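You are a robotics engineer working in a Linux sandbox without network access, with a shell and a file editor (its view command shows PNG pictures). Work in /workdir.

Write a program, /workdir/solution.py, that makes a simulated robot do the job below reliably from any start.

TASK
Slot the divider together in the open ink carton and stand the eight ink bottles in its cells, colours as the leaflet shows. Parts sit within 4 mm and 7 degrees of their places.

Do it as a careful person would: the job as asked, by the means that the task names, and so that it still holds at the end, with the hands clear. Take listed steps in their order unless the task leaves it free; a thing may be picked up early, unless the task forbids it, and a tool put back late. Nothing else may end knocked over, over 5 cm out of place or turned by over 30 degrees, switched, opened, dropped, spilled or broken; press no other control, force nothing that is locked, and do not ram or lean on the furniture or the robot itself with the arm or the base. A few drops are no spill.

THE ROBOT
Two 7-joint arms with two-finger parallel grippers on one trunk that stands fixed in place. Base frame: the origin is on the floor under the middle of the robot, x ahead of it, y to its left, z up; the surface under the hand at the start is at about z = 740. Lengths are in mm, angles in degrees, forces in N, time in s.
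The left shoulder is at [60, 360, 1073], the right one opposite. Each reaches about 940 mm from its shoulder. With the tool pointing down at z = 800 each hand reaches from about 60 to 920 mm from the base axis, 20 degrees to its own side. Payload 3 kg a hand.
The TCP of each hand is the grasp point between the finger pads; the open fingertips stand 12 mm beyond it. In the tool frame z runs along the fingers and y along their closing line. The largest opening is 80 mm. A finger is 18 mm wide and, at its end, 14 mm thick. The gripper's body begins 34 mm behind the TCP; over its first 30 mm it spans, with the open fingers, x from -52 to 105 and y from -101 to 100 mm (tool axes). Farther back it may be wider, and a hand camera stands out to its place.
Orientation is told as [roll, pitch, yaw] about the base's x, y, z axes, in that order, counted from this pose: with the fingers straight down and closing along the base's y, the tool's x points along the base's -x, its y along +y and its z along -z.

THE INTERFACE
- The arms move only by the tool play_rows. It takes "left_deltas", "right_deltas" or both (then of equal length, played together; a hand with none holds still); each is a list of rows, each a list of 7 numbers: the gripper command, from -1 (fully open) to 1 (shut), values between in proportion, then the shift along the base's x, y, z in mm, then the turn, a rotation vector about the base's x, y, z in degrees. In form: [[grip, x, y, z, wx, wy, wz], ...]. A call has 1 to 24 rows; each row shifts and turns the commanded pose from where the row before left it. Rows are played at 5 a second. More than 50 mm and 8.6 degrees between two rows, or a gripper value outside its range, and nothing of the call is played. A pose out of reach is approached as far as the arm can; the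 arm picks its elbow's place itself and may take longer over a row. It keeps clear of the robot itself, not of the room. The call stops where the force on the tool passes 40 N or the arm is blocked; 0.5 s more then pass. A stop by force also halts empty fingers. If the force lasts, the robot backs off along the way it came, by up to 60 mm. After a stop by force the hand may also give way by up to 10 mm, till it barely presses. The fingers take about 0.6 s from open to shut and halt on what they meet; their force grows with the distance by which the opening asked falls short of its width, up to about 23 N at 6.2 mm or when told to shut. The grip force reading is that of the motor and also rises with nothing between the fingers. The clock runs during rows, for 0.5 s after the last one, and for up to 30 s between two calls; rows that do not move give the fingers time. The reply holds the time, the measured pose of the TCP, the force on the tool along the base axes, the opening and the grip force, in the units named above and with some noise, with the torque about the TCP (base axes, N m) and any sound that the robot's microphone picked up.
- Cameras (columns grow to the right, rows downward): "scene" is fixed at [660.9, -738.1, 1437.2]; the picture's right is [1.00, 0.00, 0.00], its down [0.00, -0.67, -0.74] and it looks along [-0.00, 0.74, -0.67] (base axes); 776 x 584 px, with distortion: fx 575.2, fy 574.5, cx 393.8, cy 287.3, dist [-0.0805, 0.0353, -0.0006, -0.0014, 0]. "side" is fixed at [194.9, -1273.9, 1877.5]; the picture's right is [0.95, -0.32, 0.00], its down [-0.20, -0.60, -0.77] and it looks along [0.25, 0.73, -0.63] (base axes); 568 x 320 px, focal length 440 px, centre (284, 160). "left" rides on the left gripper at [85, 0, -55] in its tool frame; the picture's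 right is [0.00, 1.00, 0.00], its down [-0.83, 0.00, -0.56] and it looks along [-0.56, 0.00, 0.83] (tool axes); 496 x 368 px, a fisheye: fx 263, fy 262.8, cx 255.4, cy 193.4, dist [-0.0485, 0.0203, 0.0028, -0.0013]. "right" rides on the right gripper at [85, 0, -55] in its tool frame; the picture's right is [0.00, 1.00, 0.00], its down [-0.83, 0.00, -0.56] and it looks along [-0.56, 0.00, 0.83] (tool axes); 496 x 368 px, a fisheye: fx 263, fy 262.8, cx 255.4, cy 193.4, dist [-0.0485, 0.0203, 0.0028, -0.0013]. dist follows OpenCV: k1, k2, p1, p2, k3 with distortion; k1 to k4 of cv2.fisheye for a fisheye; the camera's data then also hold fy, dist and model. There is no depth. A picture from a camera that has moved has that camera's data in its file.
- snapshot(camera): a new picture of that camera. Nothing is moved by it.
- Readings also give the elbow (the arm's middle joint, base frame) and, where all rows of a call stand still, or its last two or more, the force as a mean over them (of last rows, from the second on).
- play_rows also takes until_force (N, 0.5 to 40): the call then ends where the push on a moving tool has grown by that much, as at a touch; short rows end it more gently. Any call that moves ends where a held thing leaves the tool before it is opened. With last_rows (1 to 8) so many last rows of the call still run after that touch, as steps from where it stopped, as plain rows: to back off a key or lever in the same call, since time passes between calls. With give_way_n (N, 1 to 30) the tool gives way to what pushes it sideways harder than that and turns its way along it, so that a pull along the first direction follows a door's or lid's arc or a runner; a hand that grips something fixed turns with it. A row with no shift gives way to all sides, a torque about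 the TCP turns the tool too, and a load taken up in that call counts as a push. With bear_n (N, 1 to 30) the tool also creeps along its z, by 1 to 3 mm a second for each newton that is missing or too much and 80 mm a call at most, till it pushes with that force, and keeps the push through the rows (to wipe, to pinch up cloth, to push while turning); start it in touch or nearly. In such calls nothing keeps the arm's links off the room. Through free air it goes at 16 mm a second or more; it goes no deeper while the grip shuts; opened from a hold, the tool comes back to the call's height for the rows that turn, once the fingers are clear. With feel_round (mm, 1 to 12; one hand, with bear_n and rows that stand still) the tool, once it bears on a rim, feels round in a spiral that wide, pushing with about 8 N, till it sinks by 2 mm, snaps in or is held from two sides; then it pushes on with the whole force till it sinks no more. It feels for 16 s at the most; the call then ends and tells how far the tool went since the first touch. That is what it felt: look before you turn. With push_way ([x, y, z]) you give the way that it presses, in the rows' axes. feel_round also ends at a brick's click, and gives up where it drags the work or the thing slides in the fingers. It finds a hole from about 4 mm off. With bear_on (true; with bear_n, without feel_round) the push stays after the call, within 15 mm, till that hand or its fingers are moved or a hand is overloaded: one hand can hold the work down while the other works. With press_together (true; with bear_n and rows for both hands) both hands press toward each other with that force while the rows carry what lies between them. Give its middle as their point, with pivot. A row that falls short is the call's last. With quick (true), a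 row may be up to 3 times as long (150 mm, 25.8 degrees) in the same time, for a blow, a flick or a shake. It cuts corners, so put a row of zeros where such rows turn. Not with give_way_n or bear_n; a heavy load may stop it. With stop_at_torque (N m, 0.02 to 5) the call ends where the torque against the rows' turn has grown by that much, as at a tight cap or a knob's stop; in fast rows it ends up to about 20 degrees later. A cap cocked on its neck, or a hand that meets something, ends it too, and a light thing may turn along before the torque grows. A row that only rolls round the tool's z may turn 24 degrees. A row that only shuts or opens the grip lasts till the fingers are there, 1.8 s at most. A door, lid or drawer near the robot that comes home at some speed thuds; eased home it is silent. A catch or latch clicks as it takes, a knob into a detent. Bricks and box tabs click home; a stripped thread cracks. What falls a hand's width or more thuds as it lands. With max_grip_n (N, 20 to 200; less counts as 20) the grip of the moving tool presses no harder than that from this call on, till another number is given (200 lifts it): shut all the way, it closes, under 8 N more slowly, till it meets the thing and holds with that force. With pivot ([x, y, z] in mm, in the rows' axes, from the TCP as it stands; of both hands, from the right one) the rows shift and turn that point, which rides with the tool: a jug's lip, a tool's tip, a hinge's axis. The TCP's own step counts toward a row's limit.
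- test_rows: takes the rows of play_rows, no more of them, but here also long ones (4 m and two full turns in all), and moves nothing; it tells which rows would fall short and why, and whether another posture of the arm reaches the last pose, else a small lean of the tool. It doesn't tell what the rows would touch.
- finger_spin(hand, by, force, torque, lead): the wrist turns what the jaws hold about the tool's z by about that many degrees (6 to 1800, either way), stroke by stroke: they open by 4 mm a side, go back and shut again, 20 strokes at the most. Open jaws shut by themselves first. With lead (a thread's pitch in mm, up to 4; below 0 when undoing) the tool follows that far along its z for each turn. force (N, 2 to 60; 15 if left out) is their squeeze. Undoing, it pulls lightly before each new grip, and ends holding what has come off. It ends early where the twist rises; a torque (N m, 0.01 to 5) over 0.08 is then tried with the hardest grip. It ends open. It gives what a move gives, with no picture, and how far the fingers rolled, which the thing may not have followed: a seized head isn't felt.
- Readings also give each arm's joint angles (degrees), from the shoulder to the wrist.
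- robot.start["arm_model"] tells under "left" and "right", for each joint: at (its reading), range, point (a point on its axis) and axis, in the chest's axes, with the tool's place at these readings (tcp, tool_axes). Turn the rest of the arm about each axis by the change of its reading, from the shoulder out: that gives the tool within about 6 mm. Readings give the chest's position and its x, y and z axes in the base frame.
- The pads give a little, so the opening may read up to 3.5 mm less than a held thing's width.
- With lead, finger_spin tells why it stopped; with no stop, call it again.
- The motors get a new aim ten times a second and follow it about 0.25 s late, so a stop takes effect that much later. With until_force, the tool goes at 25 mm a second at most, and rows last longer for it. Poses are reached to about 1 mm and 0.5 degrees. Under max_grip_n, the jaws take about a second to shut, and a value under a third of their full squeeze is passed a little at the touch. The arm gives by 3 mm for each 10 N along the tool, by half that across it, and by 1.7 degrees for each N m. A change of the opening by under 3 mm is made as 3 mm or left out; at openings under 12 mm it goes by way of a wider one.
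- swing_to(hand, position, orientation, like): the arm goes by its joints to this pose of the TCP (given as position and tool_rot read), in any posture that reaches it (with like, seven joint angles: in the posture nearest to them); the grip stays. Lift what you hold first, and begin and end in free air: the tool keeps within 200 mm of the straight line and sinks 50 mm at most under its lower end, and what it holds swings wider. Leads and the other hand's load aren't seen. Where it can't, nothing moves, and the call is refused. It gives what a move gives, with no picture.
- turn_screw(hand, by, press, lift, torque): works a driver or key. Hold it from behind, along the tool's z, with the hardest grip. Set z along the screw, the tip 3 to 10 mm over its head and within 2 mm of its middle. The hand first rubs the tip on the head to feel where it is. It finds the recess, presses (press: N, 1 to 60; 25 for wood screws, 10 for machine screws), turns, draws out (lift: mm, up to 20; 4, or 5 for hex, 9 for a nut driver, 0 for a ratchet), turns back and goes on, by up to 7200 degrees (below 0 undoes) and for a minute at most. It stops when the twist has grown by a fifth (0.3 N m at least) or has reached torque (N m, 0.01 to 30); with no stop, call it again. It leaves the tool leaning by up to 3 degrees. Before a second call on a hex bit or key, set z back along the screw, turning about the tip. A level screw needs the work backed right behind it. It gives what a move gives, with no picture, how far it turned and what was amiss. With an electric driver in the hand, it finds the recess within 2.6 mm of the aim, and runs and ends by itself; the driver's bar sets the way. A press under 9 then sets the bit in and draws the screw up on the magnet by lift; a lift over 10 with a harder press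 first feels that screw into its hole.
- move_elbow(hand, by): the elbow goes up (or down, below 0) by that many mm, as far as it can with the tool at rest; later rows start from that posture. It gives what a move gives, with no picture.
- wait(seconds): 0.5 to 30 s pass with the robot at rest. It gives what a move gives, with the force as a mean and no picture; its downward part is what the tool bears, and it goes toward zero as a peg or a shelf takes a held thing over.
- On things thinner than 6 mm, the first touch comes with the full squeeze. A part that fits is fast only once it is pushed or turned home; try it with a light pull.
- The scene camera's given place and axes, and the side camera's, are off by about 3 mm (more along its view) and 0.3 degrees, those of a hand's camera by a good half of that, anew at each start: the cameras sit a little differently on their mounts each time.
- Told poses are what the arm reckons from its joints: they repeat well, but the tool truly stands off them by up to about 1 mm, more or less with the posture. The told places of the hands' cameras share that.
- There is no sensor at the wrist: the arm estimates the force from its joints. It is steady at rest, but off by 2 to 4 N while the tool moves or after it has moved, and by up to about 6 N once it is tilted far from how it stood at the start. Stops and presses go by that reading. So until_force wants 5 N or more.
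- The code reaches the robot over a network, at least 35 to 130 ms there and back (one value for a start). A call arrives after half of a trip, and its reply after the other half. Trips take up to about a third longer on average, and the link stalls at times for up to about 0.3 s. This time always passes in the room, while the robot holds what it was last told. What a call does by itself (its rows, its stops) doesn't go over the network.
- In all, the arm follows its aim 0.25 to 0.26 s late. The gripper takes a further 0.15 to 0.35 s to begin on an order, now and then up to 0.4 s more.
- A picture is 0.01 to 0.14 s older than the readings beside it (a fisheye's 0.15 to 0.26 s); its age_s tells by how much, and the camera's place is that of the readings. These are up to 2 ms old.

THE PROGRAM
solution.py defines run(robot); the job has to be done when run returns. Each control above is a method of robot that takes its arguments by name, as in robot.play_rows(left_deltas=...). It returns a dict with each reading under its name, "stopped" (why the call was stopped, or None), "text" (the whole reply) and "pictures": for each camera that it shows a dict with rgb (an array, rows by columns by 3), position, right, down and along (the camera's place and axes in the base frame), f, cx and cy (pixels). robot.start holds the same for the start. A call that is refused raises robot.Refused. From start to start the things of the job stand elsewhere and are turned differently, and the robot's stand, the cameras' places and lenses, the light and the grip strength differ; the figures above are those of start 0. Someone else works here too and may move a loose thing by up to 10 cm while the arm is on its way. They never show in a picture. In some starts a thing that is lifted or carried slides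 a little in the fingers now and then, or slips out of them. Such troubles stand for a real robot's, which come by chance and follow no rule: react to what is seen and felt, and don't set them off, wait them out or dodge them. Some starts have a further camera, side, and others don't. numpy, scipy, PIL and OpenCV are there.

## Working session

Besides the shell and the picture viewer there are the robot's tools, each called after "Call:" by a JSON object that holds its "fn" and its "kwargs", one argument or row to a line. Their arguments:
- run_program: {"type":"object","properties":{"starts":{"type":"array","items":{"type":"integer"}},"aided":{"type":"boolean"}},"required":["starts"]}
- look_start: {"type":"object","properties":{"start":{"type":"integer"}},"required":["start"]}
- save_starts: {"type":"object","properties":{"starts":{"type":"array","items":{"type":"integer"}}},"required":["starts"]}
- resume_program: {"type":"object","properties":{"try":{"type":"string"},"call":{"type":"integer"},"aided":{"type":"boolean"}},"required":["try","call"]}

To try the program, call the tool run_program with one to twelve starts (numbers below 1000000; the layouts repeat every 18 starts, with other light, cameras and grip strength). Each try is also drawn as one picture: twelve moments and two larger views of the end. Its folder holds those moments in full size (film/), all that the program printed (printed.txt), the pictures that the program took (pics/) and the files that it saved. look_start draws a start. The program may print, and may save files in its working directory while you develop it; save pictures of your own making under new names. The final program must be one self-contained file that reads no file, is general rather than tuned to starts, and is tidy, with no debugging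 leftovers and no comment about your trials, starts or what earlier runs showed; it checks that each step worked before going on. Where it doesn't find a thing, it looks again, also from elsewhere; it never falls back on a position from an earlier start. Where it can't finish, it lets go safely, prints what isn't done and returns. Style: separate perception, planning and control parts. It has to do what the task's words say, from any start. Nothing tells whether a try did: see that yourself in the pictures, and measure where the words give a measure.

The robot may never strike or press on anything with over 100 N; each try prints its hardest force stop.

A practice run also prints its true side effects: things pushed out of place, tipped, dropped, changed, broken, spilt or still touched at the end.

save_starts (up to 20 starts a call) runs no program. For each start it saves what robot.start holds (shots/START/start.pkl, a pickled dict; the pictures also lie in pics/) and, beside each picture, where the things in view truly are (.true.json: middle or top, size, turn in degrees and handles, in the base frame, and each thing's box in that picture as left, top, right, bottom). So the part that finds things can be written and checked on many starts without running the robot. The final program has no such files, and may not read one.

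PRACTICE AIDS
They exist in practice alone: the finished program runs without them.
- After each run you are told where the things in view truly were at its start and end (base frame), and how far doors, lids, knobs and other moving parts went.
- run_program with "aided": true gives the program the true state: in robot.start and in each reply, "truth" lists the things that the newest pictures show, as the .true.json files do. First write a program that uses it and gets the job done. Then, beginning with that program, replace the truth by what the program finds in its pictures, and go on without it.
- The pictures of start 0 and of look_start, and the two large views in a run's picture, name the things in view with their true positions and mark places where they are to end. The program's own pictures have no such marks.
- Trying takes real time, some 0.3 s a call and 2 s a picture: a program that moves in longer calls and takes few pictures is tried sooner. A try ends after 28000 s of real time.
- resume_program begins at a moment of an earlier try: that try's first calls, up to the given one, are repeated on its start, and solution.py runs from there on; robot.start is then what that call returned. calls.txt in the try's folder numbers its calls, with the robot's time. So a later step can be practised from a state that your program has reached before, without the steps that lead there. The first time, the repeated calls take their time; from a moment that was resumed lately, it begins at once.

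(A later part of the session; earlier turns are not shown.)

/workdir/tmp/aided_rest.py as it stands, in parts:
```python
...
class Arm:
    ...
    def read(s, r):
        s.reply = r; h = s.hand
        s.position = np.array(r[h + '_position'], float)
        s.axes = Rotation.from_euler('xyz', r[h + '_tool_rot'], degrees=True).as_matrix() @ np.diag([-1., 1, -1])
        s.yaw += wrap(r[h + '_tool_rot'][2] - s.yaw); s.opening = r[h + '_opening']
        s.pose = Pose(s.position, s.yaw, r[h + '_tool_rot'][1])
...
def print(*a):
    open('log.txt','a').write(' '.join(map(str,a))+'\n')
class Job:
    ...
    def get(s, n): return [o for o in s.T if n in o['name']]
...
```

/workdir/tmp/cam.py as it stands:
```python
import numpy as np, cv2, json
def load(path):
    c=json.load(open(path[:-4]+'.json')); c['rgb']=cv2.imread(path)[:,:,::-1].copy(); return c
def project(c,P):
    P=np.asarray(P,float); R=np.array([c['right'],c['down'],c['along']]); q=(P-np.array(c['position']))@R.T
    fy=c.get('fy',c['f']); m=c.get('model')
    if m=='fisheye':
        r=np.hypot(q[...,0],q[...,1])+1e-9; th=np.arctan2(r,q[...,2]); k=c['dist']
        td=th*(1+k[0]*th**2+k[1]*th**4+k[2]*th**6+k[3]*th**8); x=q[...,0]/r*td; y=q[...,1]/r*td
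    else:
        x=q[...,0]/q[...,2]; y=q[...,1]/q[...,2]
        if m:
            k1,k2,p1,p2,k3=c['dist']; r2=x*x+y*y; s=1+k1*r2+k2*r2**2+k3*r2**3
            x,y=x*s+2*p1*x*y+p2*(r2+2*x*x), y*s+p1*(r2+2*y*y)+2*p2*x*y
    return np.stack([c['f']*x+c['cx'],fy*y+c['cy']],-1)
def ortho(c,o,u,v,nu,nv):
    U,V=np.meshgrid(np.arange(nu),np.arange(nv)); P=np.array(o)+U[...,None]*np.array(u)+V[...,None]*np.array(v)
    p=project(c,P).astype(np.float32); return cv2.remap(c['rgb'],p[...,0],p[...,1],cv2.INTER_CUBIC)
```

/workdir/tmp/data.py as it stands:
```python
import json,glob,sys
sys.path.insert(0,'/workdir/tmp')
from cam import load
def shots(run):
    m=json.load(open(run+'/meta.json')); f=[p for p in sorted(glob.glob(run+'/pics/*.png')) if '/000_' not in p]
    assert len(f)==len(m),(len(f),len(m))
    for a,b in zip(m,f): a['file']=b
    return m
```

View /workdir/tmp/m0.jpg

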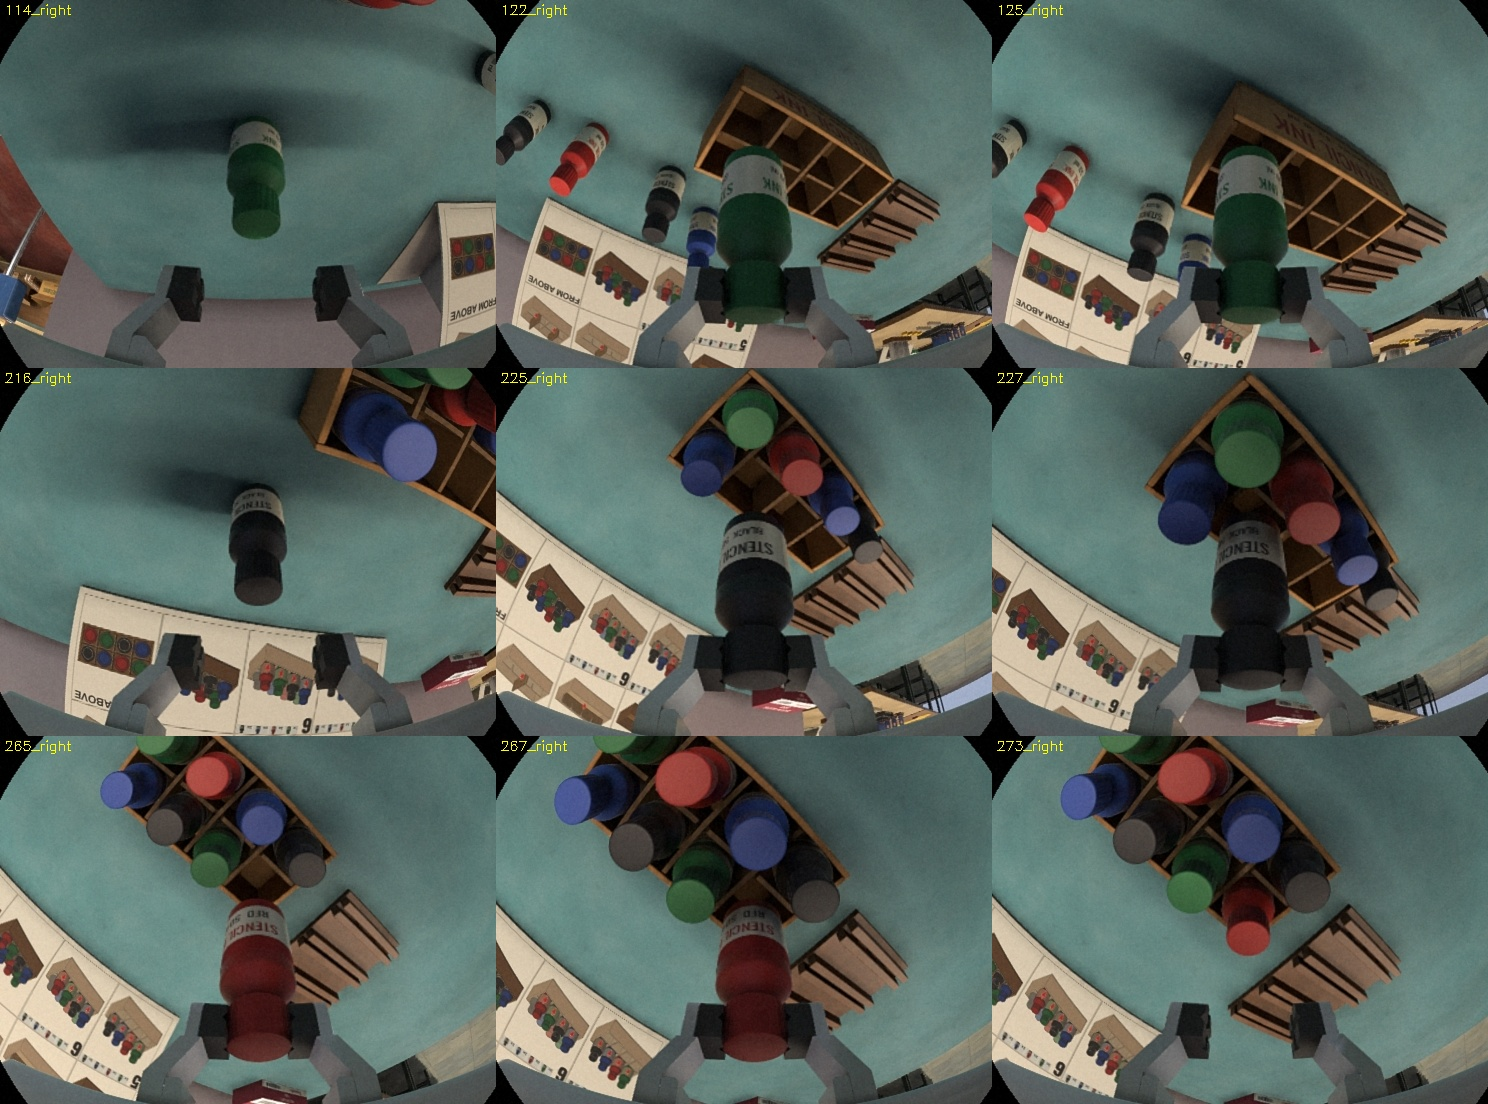

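```bash
cd /workdir
python3 - <<'E'
import sys; sys.path.insert(0,'tmp')
from data import shots
from cam import *
import cv2, numpy as np
m=shots('runs/009_start11')
ims=[]
for i in (0,1):
    im=cv2.imread(m[i]['file'])[240:368,50:200]
    ims.append(cv2.resize(im,None,fx=5,fy=5,interpolation=cv2.INTER_CUBIC))
m2=shots('runs/008_start5')
for i in (0,1):
    im=cv2.imread(m2[i]['file'])[240:368,320:470]
    ims.append(cv2.resize(im,None,fx=5,fy=5,interpolation=cv2.INTER_CUBIC))
cv2.imwrite('tmp/m0.jpg',np.vstack([np.hstack(ims[:2]),np.hstack(ims[2:])]))
E
```

```text
(no output)
```

View /workdir/tmp/m0.jpg

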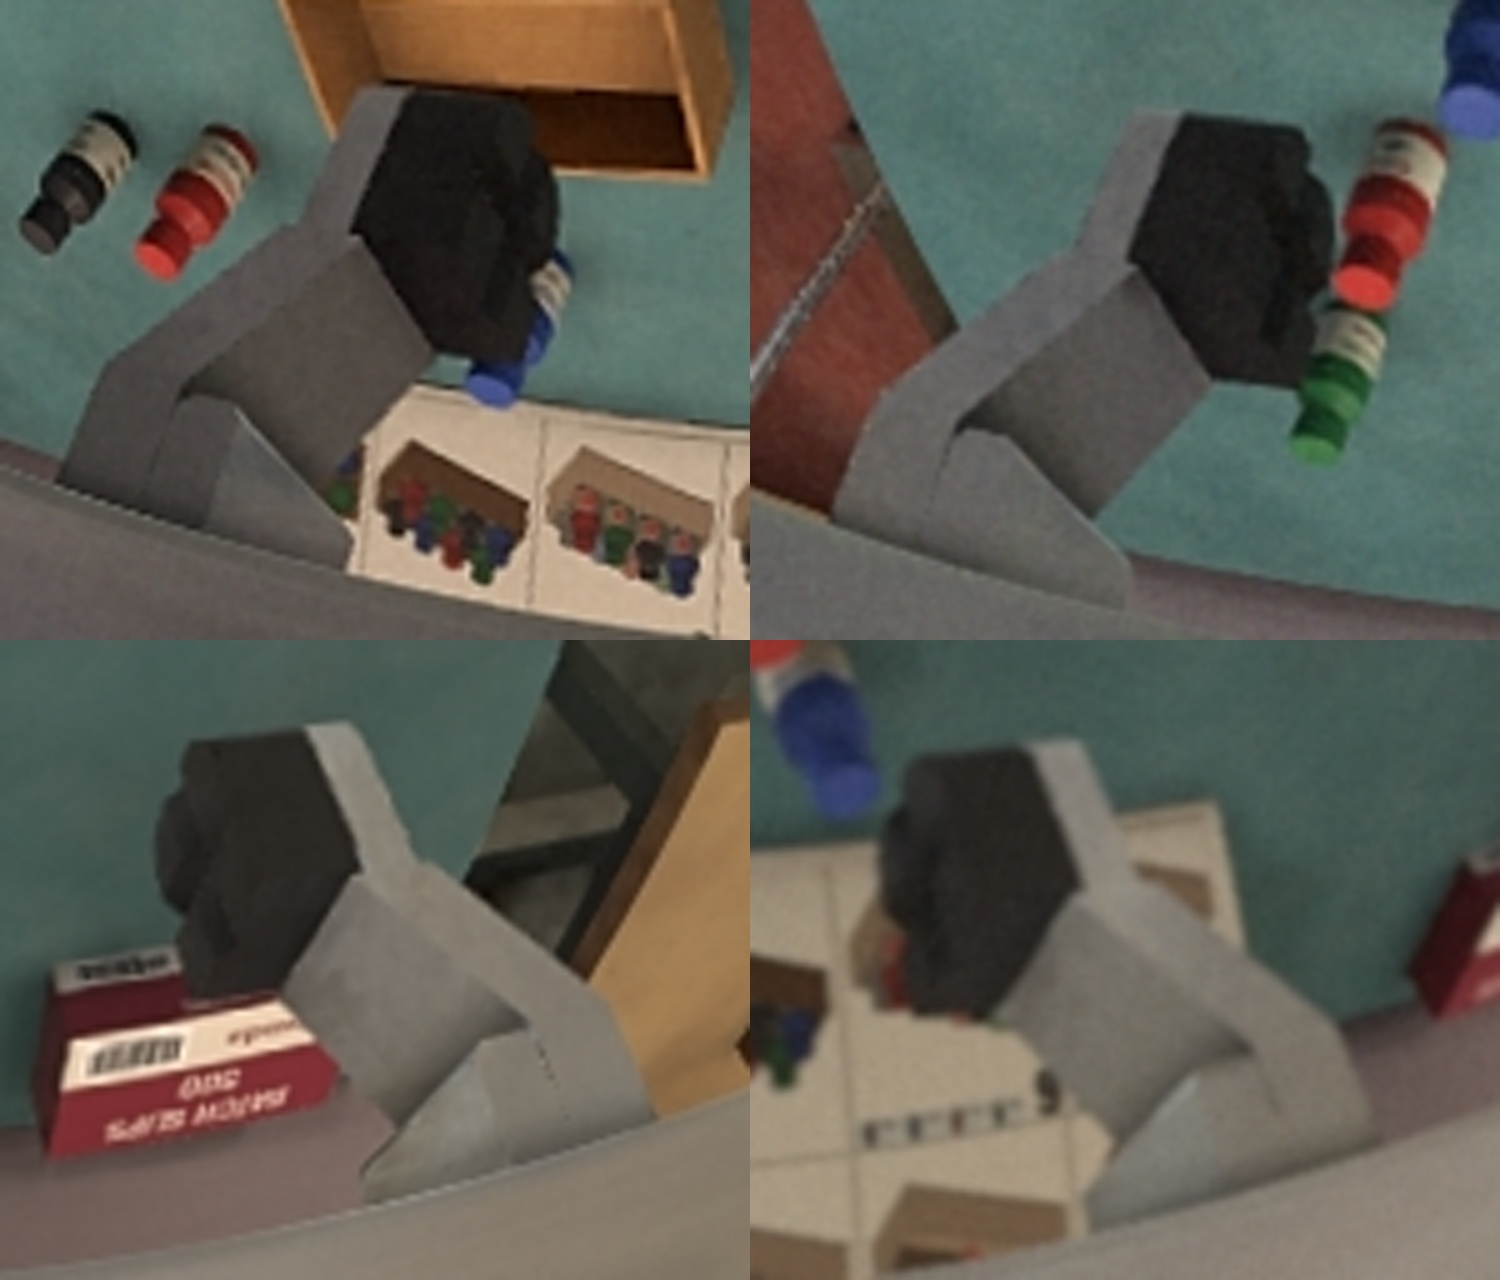

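```bash
cd /workdir; cp src/a_head.py tmp/old_head.py
cat > src/a_head.py <<'E'
"""Slots the divider together in the ink carton and fills its cells as the leaflet shows.

The parts of this file: the world model, perception, planning, arm control and the job.
Lengths are in mm and angles in degrees, in the base frame unless a name says otherwise.
"""
import itertools
import math
from dataclasses import dataclass, replace
from functools import cached_property

import cv2
import numpy as np
from scipy import ndimage
from scipy.spatial.transform import Rotation

# ============================================================================================
# World model: the measures of the things, their shapes and where they are believed to be
# ============================================================================================

TABLE = 740.0
CARTON_LONG, CARTON_WIDE, CARTON_HIGH, WALL, CELL = 165.0, 85.0, 54.0, 4.0, 40.0
STRIP_LENGTH = {'long': 156.0, 'short': 76.0}
STRIP_HIGH, STRIP_THICK = 48.0, 3.0
RACK_WIDE, RACK_LONG, RACK_HIGH, RACK_FLOOR = 110.0, 186.0, 22.0, 8.0
RIDGE_WIDE, GROOVE_WIDE, GROOVES = 8.0, 4.0, (-75.0, -25.0, 25.0, 75.0)
BOTTLE_HIGH, BOTTLE_RADIUS, CAP_RADIUS = 86.0, 17.0, 12.0
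LABEL_FROM, LABEL_TO, SHOULDER_FROM, CAP_FROM = 11.0, 40.0, 57.0, 68.0
SHEET_WIDE, SHEET_LONG, SHEET_LEAN, STAND_DEEP = 420.0, 303.0, 30.0, 193.0
INKS = ('red', 'green', 'blue', 'black')
X, Y, UP = np.eye(3)


def unit(degrees):
    return np.array([math.cos(math.radians(degrees)), math.sin(math.radians(degrees)), 0.0])


def heading(vector):
    return math.degrees(math.atan2(vector[1], vector[0]))


def wrap(degrees, period=360.0):
    return (degrees + period / 2) % period - period / 2


def turn(rotation_vector):
    return Rotation.from_rotvec(np.radians(rotation_vector)).as_matrix()


def length(vectors):
    return np.linalg.norm(vectors, axis=-1)


def normalised(vectors):
    return vectors / (length(vectors)[..., None] + 1e-9)


@dataclass(frozen=True)
class Pose:
    """A pose of the tool. A positive pitch swings the fingertips toward the camera's side."""
    position: np.ndarray
    yaw: float
    pitch: float = 0.0

    @cached_property
    def axes(self):
        c, s = math.cos(math.radians(self.pitch)), math.sin(math.radians(self.pitch))
        ahead, across = unit(self.yaw), unit(self.yaw + 90)
        return np.column_stack([s * UP - c * ahead, across, -s * ahead - c * UP])

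    def shifted(self, by):
        return replace(self, position=self.position + by)

    def at_height(self, z):
        return self.shifted((z - self.position[2]) * UP)

    def drawn_back(self, by):
        return self.shifted(-by * self.axes[:, 2])

    def towards(self, other, share):
        return Pose(self.position + share * (other.position - self.position),
                    self.yaw + share * (other.yaw - self.yaw),
                    self.pitch + share * (other.pitch - self.pitch))
E
cat > src/b_world.py <<'E'


def box(low, high, rounding=0.0):
    """A solid: its middle, its half sizes and the radius of its upright edges."""
    low, high = np.array(low, float), np.array(high, float)
    return np.r_[(low + high) / 2, (high - low) / 2, rounding]


def block(long, wide, bottom, top, y=0.0):
    return box((-long / 2, y - wide / 2, bottom), (long / 2, y + wide / 2, top))


def cylinder(radius, bottom, top):
    return box((-radius, -radius, bottom), (radius, radius, top), radius)


def solid_distance(solid, points):
    """Signed distance of points from a solid, both in the same frame."""
    rounding = solid[6]
    over = np.abs(points - solid[:3]) - solid[3:6]
    a, b = over[..., 0] + rounding, over[..., 1] + rounding
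    side = np.hypot(np.maximum(a, 0), np.maximum(b, 0)) + np.minimum(np.maximum(a, b), 0) - rounding
    end = over[..., 2]
    return np.hypot(np.maximum(side, 0), np.maximum(end, 0)) + np.minimum(np.maximum(side, end), 0)


def line(start, end, step):
    """Samples along an edge, each a point followed by the edge's direction."""
    start, end = np.array(start, float), np.array(end, float)
    count = max(3, round(length(end - start) / step))
    points = start + np.outer((np.arange(count) + 0.5) / count, end - start)
    return np.hstack([points, np.tile(normalised(end - start), (count, 1))])


def circle(radius, z, count=32):
    spokes = np.array([unit(360 * i / count) for i in range(count)])
    return np.hstack([radius * spokes + z * UP, np.cross(UP, spokes)])


def box_edges(solid, step):
    corners = list(itertools.product((-1, 1), repeat=3))
    return np.vstack([line(solid[:3] + solid[3:6] * a, solid[:3] + solid[3:6] * b, step)
                      for a, b in itertools.combinations(corners, 2) if np.dot(a, b) == 1])


@dataclass(frozen=True)
class Shape:
    """The solids and the sharp edges of a kind of thing, about the middle of its foot."""
    solids: list
    edges: np.ndarray
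    round_parts: tuple = ()

    def outline(self, eye):
        """The sharp edges and the contours of the round parts, as seen from eye."""
        contours = []
        for radius, bottom, top in self.round_parts:
            spread = math.degrees(math.acos(min(1.0, radius / max(1.0, length(eye[:2])))))
            for sign in (-1, 1):
                foot = radius * unit(heading(eye) + sign * spread)
                contours.append(line(foot + bottom * UP, foot + top * UP, 3))
        return np.vstack([self.edges, *contours])


def carton_shape():
    long, wide = CARTON_LONG / 2, CARTON_WIDE / 2
    solids = [block(CARTON_LONG, CARTON_WIDE, 0, WALL)]
    for sign in (-1, 1):
        solids.append(block(CARTON_LONG, WALL, 0, CARTON_HIGH, sign * (wide - WALL / 2)))
        solids.append(box((sign * (long - WALL / 2) - WALL / 2, -wide, 0),
                          (sign * (long - WALL / 2) + WALL / 2, wide, CARTON_HIGH)))
    hollow = box_edges(block(CARTON_LONG - 2 * WALL, CARTON_WIDE - 2 * WALL, WALL, CARTON_HIGH), 4)
    outside = box_edges(block(CARTON_LONG, CARTON_WIDE, 0, CARTON_HIGH), 4)
    return Shape(solids, np.vstack([outside, hollow[hollow[:, 2] == CARTON_HIGH]]))


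def rack_shape():
    solids = [block(RACK_WIDE, RACK_LONG, 0, RACK_FLOOR)]
    solids += [block(RACK_WIDE, RIDGE_WIDE, RACK_FLOOR, RACK_HIGH,
                     groove + sign * (GROOVE_WIDE + RIDGE_WIDE) / 2)
               for groove in GROOVES for sign in (-1, 1)]
    return Shape(solids, np.vstack([box_edges(solids[0], 5)] + [box_edges(s, 12) for s in solids[1:]]))


def strip_shape(kind):
    solid = block(STRIP_LENGTH[kind], STRIP_THICK, 0, STRIP_HIGH)
    return Shape([solid], box_edges(solid, 4))


def bottle_shape():
    solids = [cylinder(BOTTLE_RADIUS, 0, SHOULDER_FROM + 2), cylinder(CAP_RADIUS, 0, BOTTLE_HIGH)]
    rings = [circle(BOTTLE_RADIUS, z) for z in (1, LABEL_FROM, LABEL_TO)]
    return Shape(solids, np.vstack([*rings, circle(CAP_RADIUS, BOTTLE_HIGH)]),
                 ((BOTTLE_RADIUS, 3, SHOULDER_FROM), (CAP_RADIUS, CAP_FROM, BOTTLE_HIGH)))


SHAPES = {'carton': carton_shape(), 'rack': rack_shape(), 'bottle': bottle_shape(),
          'long': strip_shape('long'), 'short': strip_shape('short')}


@dataclass(eq=False)
class Thing:
    kind: str
    position: np.ndarray
    axes: np.ndarray
    colour: str = 'card'

    @property
    def shape(self):
        return SHAPES[self.kind]

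    @property
    def yaw(self):
        return heading(self.axes[:, 0])

    def to_base(self, points):
        return np.asarray(points) @ self.axes.T + self.position

    def to_own(self, points):
        return (points - self.position) @ self.axes

    def distance(self, points):
        own = self.to_own(points)
        return np.min([solid_distance(solid, own) for solid in self.shape.solids], axis=0)

    def hides(self, points, eye):
        """Tells for each point whether this thing lies between it and eye."""
        starts = self.to_own(points)
        rays = self.to_own(eye) - starts + 1e-9
        hidden = np.zeros(len(points), bool)
        for solid in self.shape.solids:
            a, b = (solid[:3] - solid[3:6] - starts) / rays, (solid[:3] + solid[3:6] - starts) / rays
            enters, leaves = np.minimum(a, b).max(1).clip(0, 1), np.maximum(a, b).min(1).clip(0, 1)
            hit = np.flatnonzero(leaves > enters)
            if len(hit):
                along = np.linspace(enters[hit], leaves[hit], 7)[1:-1, :, None]
                hidden[hit] |= solid_distance(solid, starts[hit] + along * rays[hit]).min(0) < -0.25
        return hidden
E
cat > src/c_vision.py <<'E'


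# ============================================================================================
# Perception: colours and edges in the hand cameras' pictures
# ============================================================================================

# Mean and spread of log(red / green), log(blue / green) and log brightness, less the table's.
COLOURS = [
    ('table', (0.0, 0.0, -0.05), (0.06, 0.05, 0.45)),
    ('red', (1.25, -0.06, -0.55), (0.22, 0.09, 0.55)),
    ('green', (-0.36, -0.42, -0.6), (0.2, 0.1, 0.55)),
    ('blue', (0.0, 0.58, -0.55), (0.16, 0.13, 0.55)),
    ('black', (0.26, 0.02, -1.1), (0.1, 0.07, 0.45)),
    ('paper', (0.32, -0.1, 0.15), (0.1, 0.08, 0.4)),
    ('card', (0.58, -0.32, -0.45), (0.12, 0.12, 0.6)),
    ('card', (0.8, -0.58, -0.45), (0.17, 0.16, 0.7)),
]
FINGER_BOXES = [box((-10, -0.5, -5), (10, 15, 13)), box((-11, 8, -19), (11, 22, -3)),
                box((-12, 12, -36), (12, 28, -15))]
PALM_BOX = box((-21, -103, -60), (21, 103, -33))


def corners(solid):
    return solid[:3] + solid[3:6] * np.array(list(itertools.product((-1, 1), repeat=3)))


def sample(image, pixels):
    """The image's values at these pixels; zero outside it."""
    flat = pixels.reshape(-1, pixels.shape[-2], 2).astype(np.float32)
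    values = cv2.remap(image, flat, None, cv2.INTER_LINEAR)
    return values.reshape(pixels.shape[:-1] + image.shape[2:])


class View:
    """A picture of a hand camera, with the tool's pose and opening when it was taken."""

    def __init__(self, picture, tool_position, tool_axes, opening, mount_error=np.zeros(3)):
        self.rgb = np.asarray(picture['rgb'], np.float32)
        self.tool_position, self.tool_axes, self.opening = tool_position, tool_axes, opening
        self.eye = np.array(picture['position']) + tool_axes @ mount_error
        self.axes = np.column_stack([picture['right'], picture['down'], picture['along']])
        self.focal = np.array([picture['f'], picture['fy']])
        self.centre = np.array([picture['cx'], picture['cy']])
        self.distortion = [*picture['dist'][::-1], 1.0]

    def project(self, points):
        rays = (points - self.eye) @ self.axes
        off_axis = length(rays[..., :2]) + 1e-9
        angle = np.minimum(np.arctan2(off_axis, rays[..., 2]), 1.5)
        radius = angle * np.polyval(self.distortion, angle ** 2)
        return rays[..., :2] * (radius / off_axis)[..., None] * self.focal + self.centre

    @cached_property
    def free(self):
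        """One where the picture shows the room, zero on the gripper and outside the lens."""
        mask = np.zeros(self.rgb.shape[:2], np.uint8)
        mask[2:-2, 2:-2] = 1
        dark, _ = ndimage.label(self.rgb.max(2) < 6)
        rim = np.isin(dark, [n for n in dark[[0, 0, -1, -1], [0, -1, 0, -1]] if n])
        mask[ndimage.binary_dilation(rim, iterations=4)] = 0
        parts = [(corners(solid) + self.opening / 2 * Y) * (1, sign, 1)
                 for solid in FINGER_BOXES for sign in (-1, 1)]
        parts += [corners(box((-21, y, -45), (21, y + 20, -33))) for y in range(-110, 110, 20)]
        for part in parts:
            pixels = self.project(part @ self.tool_axes.T + self.tool_position)
            cv2.fillConvexPoly(mask, cv2.convexHull(pixels.round().astype(np.int32)), 0)
        return mask.astype(np.float32)

    @cached_property
    def shares(self):
        """For each colour name, a picture of how likely each pixel is of that colour."""
        red, green, blue = np.log(cv2.GaussianBlur(self.rgb, (0, 0), 0.8) + 5).transpose(2, 0, 1)
        tint = np.dstack([red - green, blue - green, (red + green + blue) / 3])
        coolest = tint[(self.free > 0) & (tint[..., 0] < -0.1) & (np.abs(tint[..., 1]) < 0.25)]
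        tint -= np.median(coolest, axis=0) if len(coolest) > 500 else (-0.27, -0.05, 4.5)
        odds = {}
        for name, mean, spread in COLOURS:
            misfit = (((tint - np.float32(mean)) / np.float32(spread)) ** 2).sum(2)
            odds[name] = odds.get(name, 0) + np.exp(-misfit / 2)
        total = sum(odds.values()) + 1e-4
        return {name: value / total * self.free for name, value in odds.items()}

    @cached_property
    def gradients(self):
        """Colour gradients along the columns and the rows, relative to the light nearby."""
        smooth = cv2.GaussianBlur(self.rgb, (0, 0), 0.7)
        light = cv2.GaussianBlur(self.rgb.mean(2), (0, 0), 5)[..., None] + 25
        return [cv2.Sobel(smooth, cv2.CV_32F, dx, 1 - dx) / (8 * light) for dx in (1, 0)]


PROFILE_STEP = 0.5
EDGE_CONTRAST = 0.05


@dataclass
class Matches:
    """The edges in the pictures across the outline of a thing, one row for each sample."""
    offsets: np.ndarray
    strength: np.ndarray
    peaks: np.ndarray
    slopes: np.ndarray


def match_outline(thing, views, motions, pivot, window, others, samples=None):
    """Looks for edges across the thing's outline, as far as the motions in window could take it."""
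    found = []
    for view in views:
        own = thing.shape.outline(thing.to_own(view.eye)) if samples is None else samples
        points, directions = thing.to_base(own[:, :3]), own[:, 3:] @ thing.axes.T
        pixels = view.project(points)
        along = view.project(points + directions) - pixels
        seen = length(along) * length(points - view.eye) > 0.2 * view.focal[0]
        if samples is None:
            seen &= sample(view.free, pixels)[...] > 0.5
            for other in (thing, *others):
                seen[seen] = ~other.hides(points[seen], view.eye)
        if seen.any():
            points, pixels, along = points[seen], pixels[seen], normalised(along[seen])
            across = along[:, ::-1] * (1, -1)
            shifts = motions[:, None, :3] + np.cross(np.radians(motions[:, None, 3:]), points - pivot)
            slopes = ((view.project(points + 0.1 * shifts) - pixels) * across).sum(2).T * 10
            found.append((view, pixels, along, across, slopes))
    if not found:
        return None
    slopes = np.vstack([entry[4] for entry in found])
    reach = min(50, math.ceil(np.percentile(np.abs(slopes) @ window, 90)) + 3)
    offsets = np.arange(-reach, reach + 0.1, PROFILE_STEP)
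    profiles = []
    for view, pixels, along, across, _ in found:
        probes = pixels[:, None] + offsets[:, None] * across[:, None]
        gx, gy = (sum(sample(gradient, probes + step * along[:, None]) for step in (-1.5, 0, 1.5)) / 3
                  for gradient in view.gradients)
        crossing, running = (length(gx * way[:, :1, None] + gy * way[:, 1:, None]) for way in (across, along))
        profile = np.maximum(crossing - 0.7 * running, 0)
        profiles.append(profile if samples is not None else profile * sample(view.free, probes))
    profile = np.vstack(profiles)
    before, middle, after = profile[:, :-2], profile[:, 1:-1], profile[:, 2:]
    is_peak = (middle >= before) & (middle > after)
    fraction = (after - before) / (2 * (2 * middle - before - after).clip(1e-6))
    strength = is_peak * middle ** 2 / (middle ** 2 + EDGE_CONTRAST ** 2)
    return Matches(offsets[1:-1], strength, offsets[1:-1] + PROFILE_STEP * fraction.clip(-1, 1), slopes)


def best_on_grid(matches, window):
    """The motion within window that lays the outline on the most edges."""
    steps = 5
    grid = np.array(list(itertools.product(
        *[np.linspace(-size, size, 2 * steps + 1) if size else [0.0] for size in window])))
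    blur = max(0.7, 0.5 * np.median(length(matches.slopes * window)) / steps)
    strength = ndimage.gaussian_filter1d(matches.strength, blur / PROFILE_STEP, axis=1, mode='constant')
    strength[:, [0, -1]] = 0
    columns = ((matches.slopes @ grid.T - matches.offsets[0]) / PROFILE_STEP).round().astype(int)
    return grid[np.take_along_axis(strength, columns.clip(0, strength.shape[1] - 1), 1).sum(0).argmax()]


def best_nearby(matches, spread):
    """The least-squares motion onto the nearest edges, and how well each sample then lies on one."""
    motion = np.zeros(len(spread))
    rows = np.arange(len(matches.slopes))
    for tolerance in (1.5, 1.2, 0.9, 0.9):
        misses = matches.peaks - (matches.slopes @ motion)[:, None]
        pull = matches.strength * np.exp(-0.5 * (misses / tolerance) ** 2)
        nearest = pull.argmax(1)
        weights, targets = pull[rows, nearest], matches.peaks[rows, nearest]
        normal = matches.slopes.T @ (matches.slopes * weights[:, None]) + np.diag(1 / np.square(spread))
        motion = np.linalg.solve(normal, matches.slopes.T @ (weights * targets))
    return motion, weights


def moved(thing, twist, pivot):
    rotation = turn(twist[3:])
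    return replace(thing, position=pivot + rotation @ (thing.position - pivot) + twist[:3],
                   axes=rotation @ thing.axes)


ON_TABLE = np.eye(6)[[0, 1, 5]]


def fit(thing, views, window, motions=ON_TABLE, others=(), pivot=None, samples=None):
    """Moves a thing onto its edges in the views. Gives it and the share of its outline that is there."""
    window = np.array(window, float)
    pivot = thing.position if pivot is None else pivot
    spread = np.maximum(window, 1.0)
    support = 0.0
    for share in (1.0, 0.3, 0.0, 0.0):
        matches = match_outline(thing, views, motions, pivot, share * window, others, samples)
        if matches is None:
            return thing, 0.0
        if share:
            motion = best_on_grid(matches, share * window)
        else:
            motion, weights = best_nearby(matches, spread)
            support = weights.mean()
        twist = motion @ motions
        thing, pivot = moved(thing, twist, pivot), pivot + twist[:3]
    return thing, support
E
cat > tmp/lib.py <<'E'
import sys, json, glob, os
sys.path.insert(0,'/workdir/tmp')
from data import shots
from cam import load
_src=''.join(open(f).read() for f in sorted(glob.glob('/workdir/src/[a-z]_*.py')))
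exec(compile(_src,'solution','exec'),globals())
RUNS={1:'007_start1',2:'007_start2',0:'009_start0',**{i:f'008_start{i}' for i in range(3,10)},**{i:f'009_start{i}' for i in range(10,18)}}
def run_shots(i): return shots('/workdir/runs/'+RUNS[i])
def mkview(m,err=np.zeros(3)): return View(load(m['file']),np.array(m['p']),np.array(m['R']),m['opening'],err)
def true_things(truth):
    out=[]
    for t in truth:
        n=t['name']; c=np.array(t['centre'],float); A=turn(t['yaw']*UP)
        k='carton' if 'carton' in n else 'rack' if 'rack' in n else 'long' if 'long' in n else 'short' if 'short' in n else 'bottle' if 'bottle' in n else 'leaflet'
        if k=='leaflet':
            if 'leaflet' not in SHAPES: continue
            out.append(Thing(k,np.r_[c[:2],TABLE]+A@(0,-96.5,0),A,'paper')); continue
        th=Thing(k,c-t['size'][2]/2*UP,A,n.split()[0] if k=='bottle' else 'card'); th.tilt_true=t['tilt']; out.append(th)
    return out
def draw(view,things,scale=2,others=(),col=(0,255,255),im=None,samples=None):
    if im is None: im=cv2.resize(np.clip(view.rgb[:,:,::-1]*1.3,0,255).astype(np.uint8),None,fx=scale,fy=scale,interpolation=cv2.INTER_CUBIC)
    for t in things:
        own=t.shape.outline(t.to_own(view.eye)) if samples is None else samples; P=t.to_base(own[:,:3]); px=view.project(P); seen=np.ones(len(P),bool)
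        if samples is None:
            seen=sample(view.free,px)>.5
            for o in (*things,*others): seen&=~o.hides(P,view.eye)
        for u,v in (px[seen]+.5)*scale-.5: cv2.circle(im,(int(u*16),int(v*16)),14,col,-1,cv2.LINE_AA,4)
    return im
def tile(ims,cols,f='/workdir/tmp/m0.jpg'):
    ims=list(ims)
    while len(ims)%cols: ims.append(ims[0]*0)
    cv2.imwrite(f,np.vstack([np.hstack(ims[i:i+cols]) for i in range(0,len(ims),cols)]),[1,90])
E
python3 - <<'E'
import sys; sys.path.insert(0,'tmp')
from lib import *
import time
m=run_shots(11); ims=[]
for i in (9,16):
    v=mkview(m[i]); T=true_things(m[i]['truth'])
    t0=time.time()
    R=[t for t in T if t.kind=='rack'][0]; r,s=fit(R,[v],(6,6,4),others=[t for t in T if t is not R]); print(r.position-R.position,r.yaw-R.yaw,s,time.time()-t0)
    im=draw(v,[r],3,others=T[:0]+[t for t in T if t is not R]); im[cv2.resize(v.free,None,fx=3,fy=3)<.5,2]=255
    ims.append(im[150:1104,(0 if i==9 else 500):(900 if i==9 else 1400)])
tile(ims,2)
E
```

```text
[-0.2164686   2.76131674  0.        ] 0.2109195701328872 0.5290080166104538 0.08278751373291016
[-2.10669232  0.46309747  0.        ] 0.015355997275705136 0.5768432625667358 0.058701276779174805
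```

View /workdir/tmp/m0.jpg

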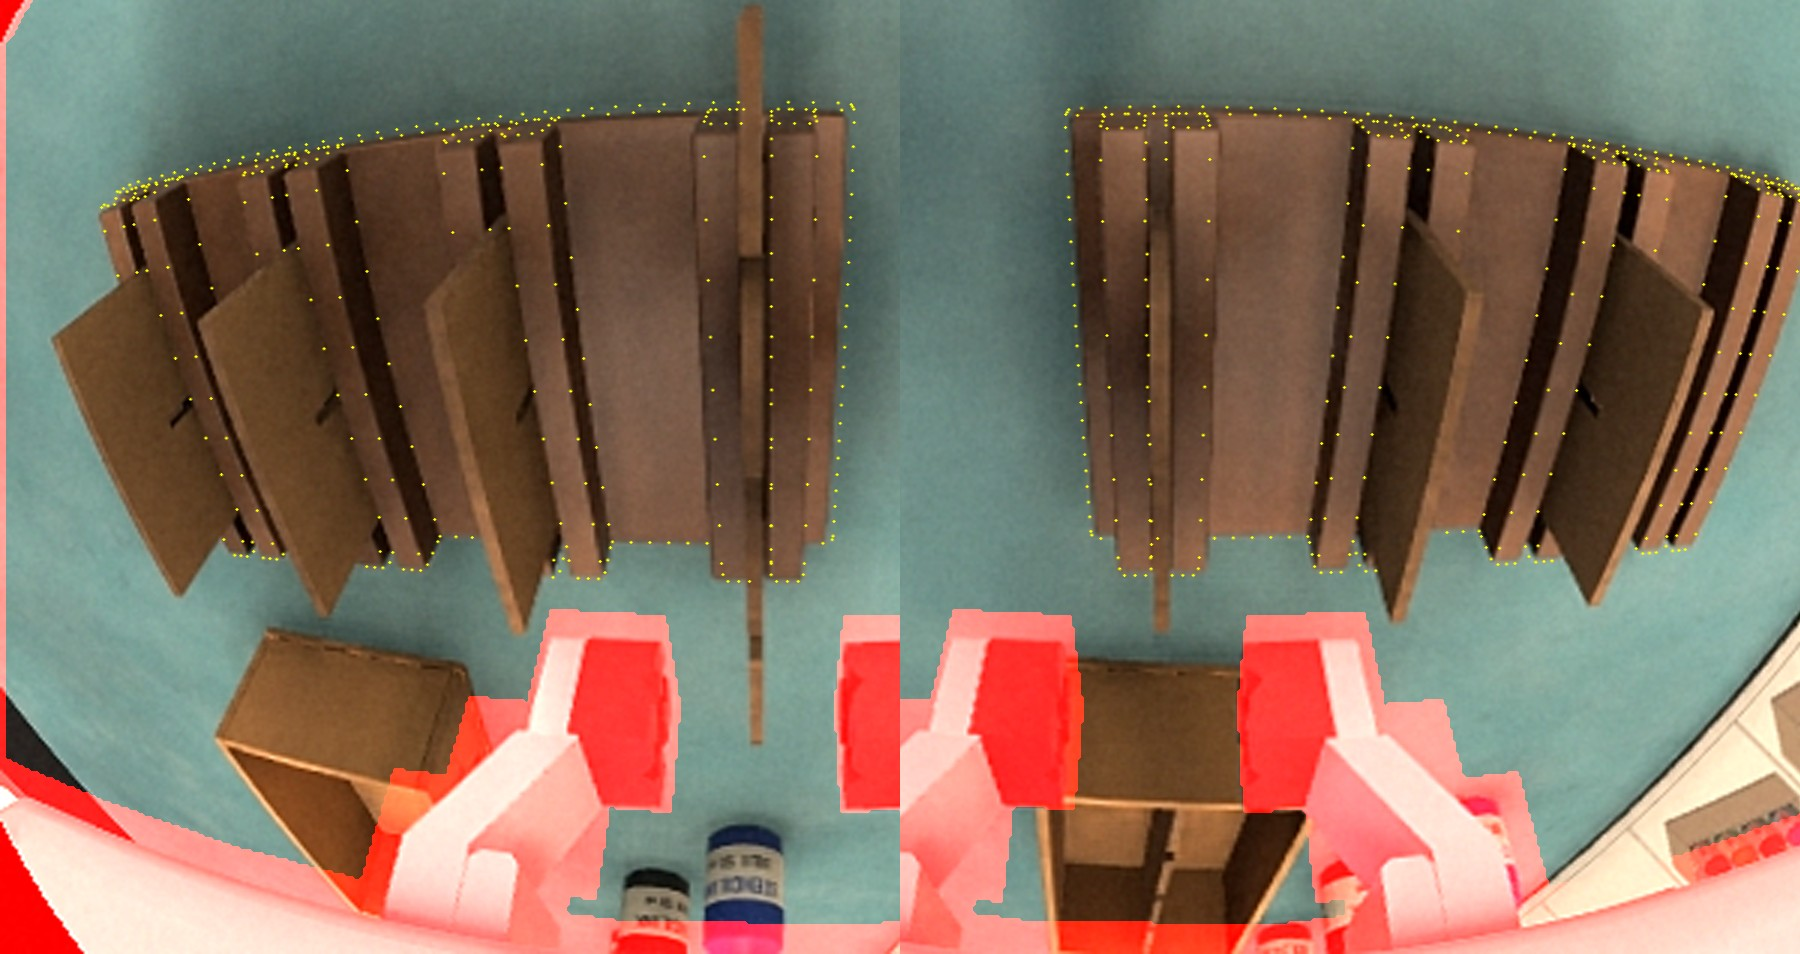

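```bash
cd /workdir; cat > tmp/fing.py <<'E'
import sys; sys.path.insert(0,'tmp')
from lib import *
from scipy.optimize import least_squares
m=run_shots(11); v=mkview(m[0])
def back(v,px,x):
    f=lambda q: v.project(v.tool_position+v.tool_axes@np.array([x,*q]))-px
    return least_squares(f,[-50,0]).x.round(1)
print(back(v,(120.6,286),9),back(v,(132,258),9),back(v,(136,309.6),-9),back(v,(154,259),9))
E
python3 tmp/fing.py
```

```text
[-49.8  -6.1] [-49.8   8.4] [-50.2  -5.5] [-39.9   8.8]
```

```bash
cd /workdir; cat > tmp/fing.py <<'E'
import sys; sys.path.insert(0,'tmp')
from lib import *
from scipy.optimize import least_squares
def marks(w,q):
    one=np.vstack([line((q[0],w/2+q[1],-4),(q[0],w/2+q[1],7),1),line((7,w/2+q[2],q[3]),(-7,w/2+q[2],q[3]),1.2),line((q[0],w/2+3,q[4]),(q[0],w/2+9,q[4]),1)])
    return np.vstack([one,one*(1,-1,1,1,-1,1)])
q=np.array([9,10,10,-5.5,9.])
data=[]
for s in range(18):
    m=run_shots(s)
    for h in ('left','right'):
        c=[x for x in m if x['cam']==h]
        pick=[x for x in c if x['tag']=='survey'][:2]+[x for x in c if x['tag'].startswith('hover')][:2]+[x for x in c if x['tag'].startswith('after')][:1]
        for x in pick:
            v=mkview(x); S=marks(v.opening,q); T=Thing('bottle',v.tool_position,v.tool_axes); M=np.hstack([v.tool_axes.T,np.zeros((3,3))])
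            t,sup=fit(T,[v],(5,5,5),M,samples=S)
            mt=match_outline(t,[v],M,t.position,np.zeros(3),(),S); mo,w=best_nearby(mt,np.full(3,1e-3))
            if len(w)!=len(S): continue
            near=(mt.strength*np.exp(-.5*(mt.peaks/1.5)**2)).argmax(1); off=mt.peaks[np.arange(len(w)),near]
            P=t.to_base(S[:,:3]); px=v.project(P); al=normalised(v.project(P+S[:,3:]@t.axes.T)-px); ac=al[:,::-1]*(1,-1)
            v.rgb=None; v.__dict__.pop('gradients'); 
            data.append(((s,h),v,px+ac*off[:,None],ac,w,T.to_own(t.position),sup))
keys=sorted({d[0] for d in data})
def res(p):
    r=[]
    for k,v,px,ac,w,_,_ in data:
        e=p[5+3*keys.index(k):][:3]; P=(marks(v.opening,p[:5])[:,:3]-e)@v.tool_axes.T+v.tool_position
        r.append(((v.project(P)-px)*ac).sum(1)*np.sqrt(w))
    return np.concatenate(r+[p[5:]*1.0, p[5:].reshape(-1,3).mean(0)*30])
o=least_squares(res,np.r_[q,np.zeros(3*len(keys))],loss='soft_l1',f_scale=.5)
print(o.x[:5].round(2),np.std(o.fun)); E=o.x[5:].reshape(-1,3); print(E.mean(0).round(2),E.std(0).round(2))
for k,e in list(zip(keys,E))[:8]:
    print(k,e.round(1),[(int(d[1].opening),(-d[5]).round(1).tolist(),round(d[6],2)) for d in data if d[0]==k])
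E
time python3 tmp/fing.py
```

```text
[ 8.36  9.34  8.03 -5.42  9.9 ] 1.5187027681788539
[ 0.02  0.18 -0.05] [1.3  1.17 1.48]
(0, 'left') [-0.4  1.9 -2.6] [(80, [0.6, 1.9, -4.9], np.float64(0.88)), (80, [2.0, 2.3, -4.5], np.float64(0.88)), (24, [4.7, 1.9, -7.5], np.float64(0.7)), (24, [4.7, 2.0, -7.1], np.float64(0.69)), (12, [-5.4, -0.8, 0.9], np.float64(0.57))]
(0, 'right') [-2.5  0.5  0.5] [(80, [-0.2, 1.3, -1.6], np.float64(0.9)), (80, [-0.7, 0.9, -1.5], np.float64(0.88)), (23, [0.5, 0.1, -4.0], np.float64(0.7)), (24, [0.9, 0.1, -4.4], np.float64(0.63)), (12, [1.5, 0.7, -6.0], np.float64(0.81))]
(1, 'left') [-0.1  0.8  2.2] [(80, [0.5, 1.7, 0.3], np.float64(0.95)), (80, [1.9, 0.9, 0.6], np.float64(0.95)), (24, [2.8, 0.8, -2.8], np.float64(0.72)), (23, [2.8, 0.8, -2.7], np.float64(0.73)), (12, [3.9, -1.3, -4.3], np.float64(0.65))]
(1, 'right') [-1.8  1.4  0.3] [(80, [0.4, 1.5, -1.8], np.float64(0.89)), (80, [-0.5, 1.1, -1.6], np.float64(0.86)), (46, [0.9, 1.4, -2.5], np.float64(0.8)), (45, [-0.1, 1.4, -2.9], np.float64(0.85)), (32, [1.0, 1.5, -4.2], np.float64(0.73))]
(2, 'left') [ 1.5  1.1 -1.6] [(80, [4.3, 1.2, -3.6], np.float64(0.91)), (80, [4.7, 0.0, -3.1], np.float64(0.9)), (24, [4.6, 0.9, -5.2], np.float64(0.65)), (23, [4.9, 0.9, -5.7], np.float64(0.66)), (12, [7.1, 1.5, -7.5], np.float64(0.6))]
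(2, 'right') [ 3.5  0.9 -2.2] [(80, [5.6, 0.8, -4.4], np.float64(0.89)), (80, [4.9, 0.6, -4.2], np.float64(0.91)), (46, [6.7, 0.9, -5.2], np.float64(0.77)), (45, [6.3, 1.1, -5.3], np.float64(0.76)), (32, [5.4, 0.7, -6.2], np.float64(0.75))]
(3, 'left') [-0.2  0.7 -0. ] [(80, [2.6, 0.8, -2.1], np.float64(0.94)), (80, [1.1, 1.1, -1.8], np.float64(0.96)), (24, [2.1, 0.7, -5.2], np.float64(0.71)), (24, [2.1, 0.5, -4.6], np.float64(0.71)), (12, [4.7, 1.2, -7.2], np.float64(0.64))]
(3, 'right') [-0.2 -0.5 -0. ] [(80, [1.6, -0.5, -2.1], np.float64(0.93)), (80, [1.6, -0.2, -2.0], np.float64(0.84)), (46, [2.6, -0.8, -2.5], np.float64(0.83)), (46, [2.3, -0.6, -3.0], np.float64(0.79)), (33, [2.5, -0.5, -4.5], np.float64(0.8))]
real	0m39.020s
user	0m39.694s
sys	0m0.771s
```

```bash
cd /workdir; cat > tmp/fing2.py <<'E'
import sys; sys.path.insert(0,'tmp')
from lib import *
def marks(w,q):
    one=np.vstack([line((q[0],w/2+q[1],-4),(q[0],w/2+q[1],7),1),line((7,w/2+q[2],q[3]),(-7,w/2+q[2],q[3]),1.2),line((q[0],w/2+3,q[4]),(q[0],w/2+9,q[4]),1)])
    return np.vstack([one,one*(1,-1,1,1,-1,1)])
q=np.array([9,10,10,-5.5,9.])
m=run_shots(3); c=[x for x in m if x['cam']=='left']; ims=[]
for x in [c[0]]+[x for x in c if x['tag'].startswith('hover')][:1]+[x for x in c if x['tag'].startswith('after')][:1]:
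    v=mkview(x); S=marks(v.opening,q); T=Thing('bottle',v.tool_position,v.tool_axes); print(v.opening)
    im=draw(v,[T],5,samples=S); ims.append(im[245*5:335*5,90*5:420*5])
tile(ims,1)
E
python3 tmp/fing2.py
```

```text
80.1
24.2
12.3
```

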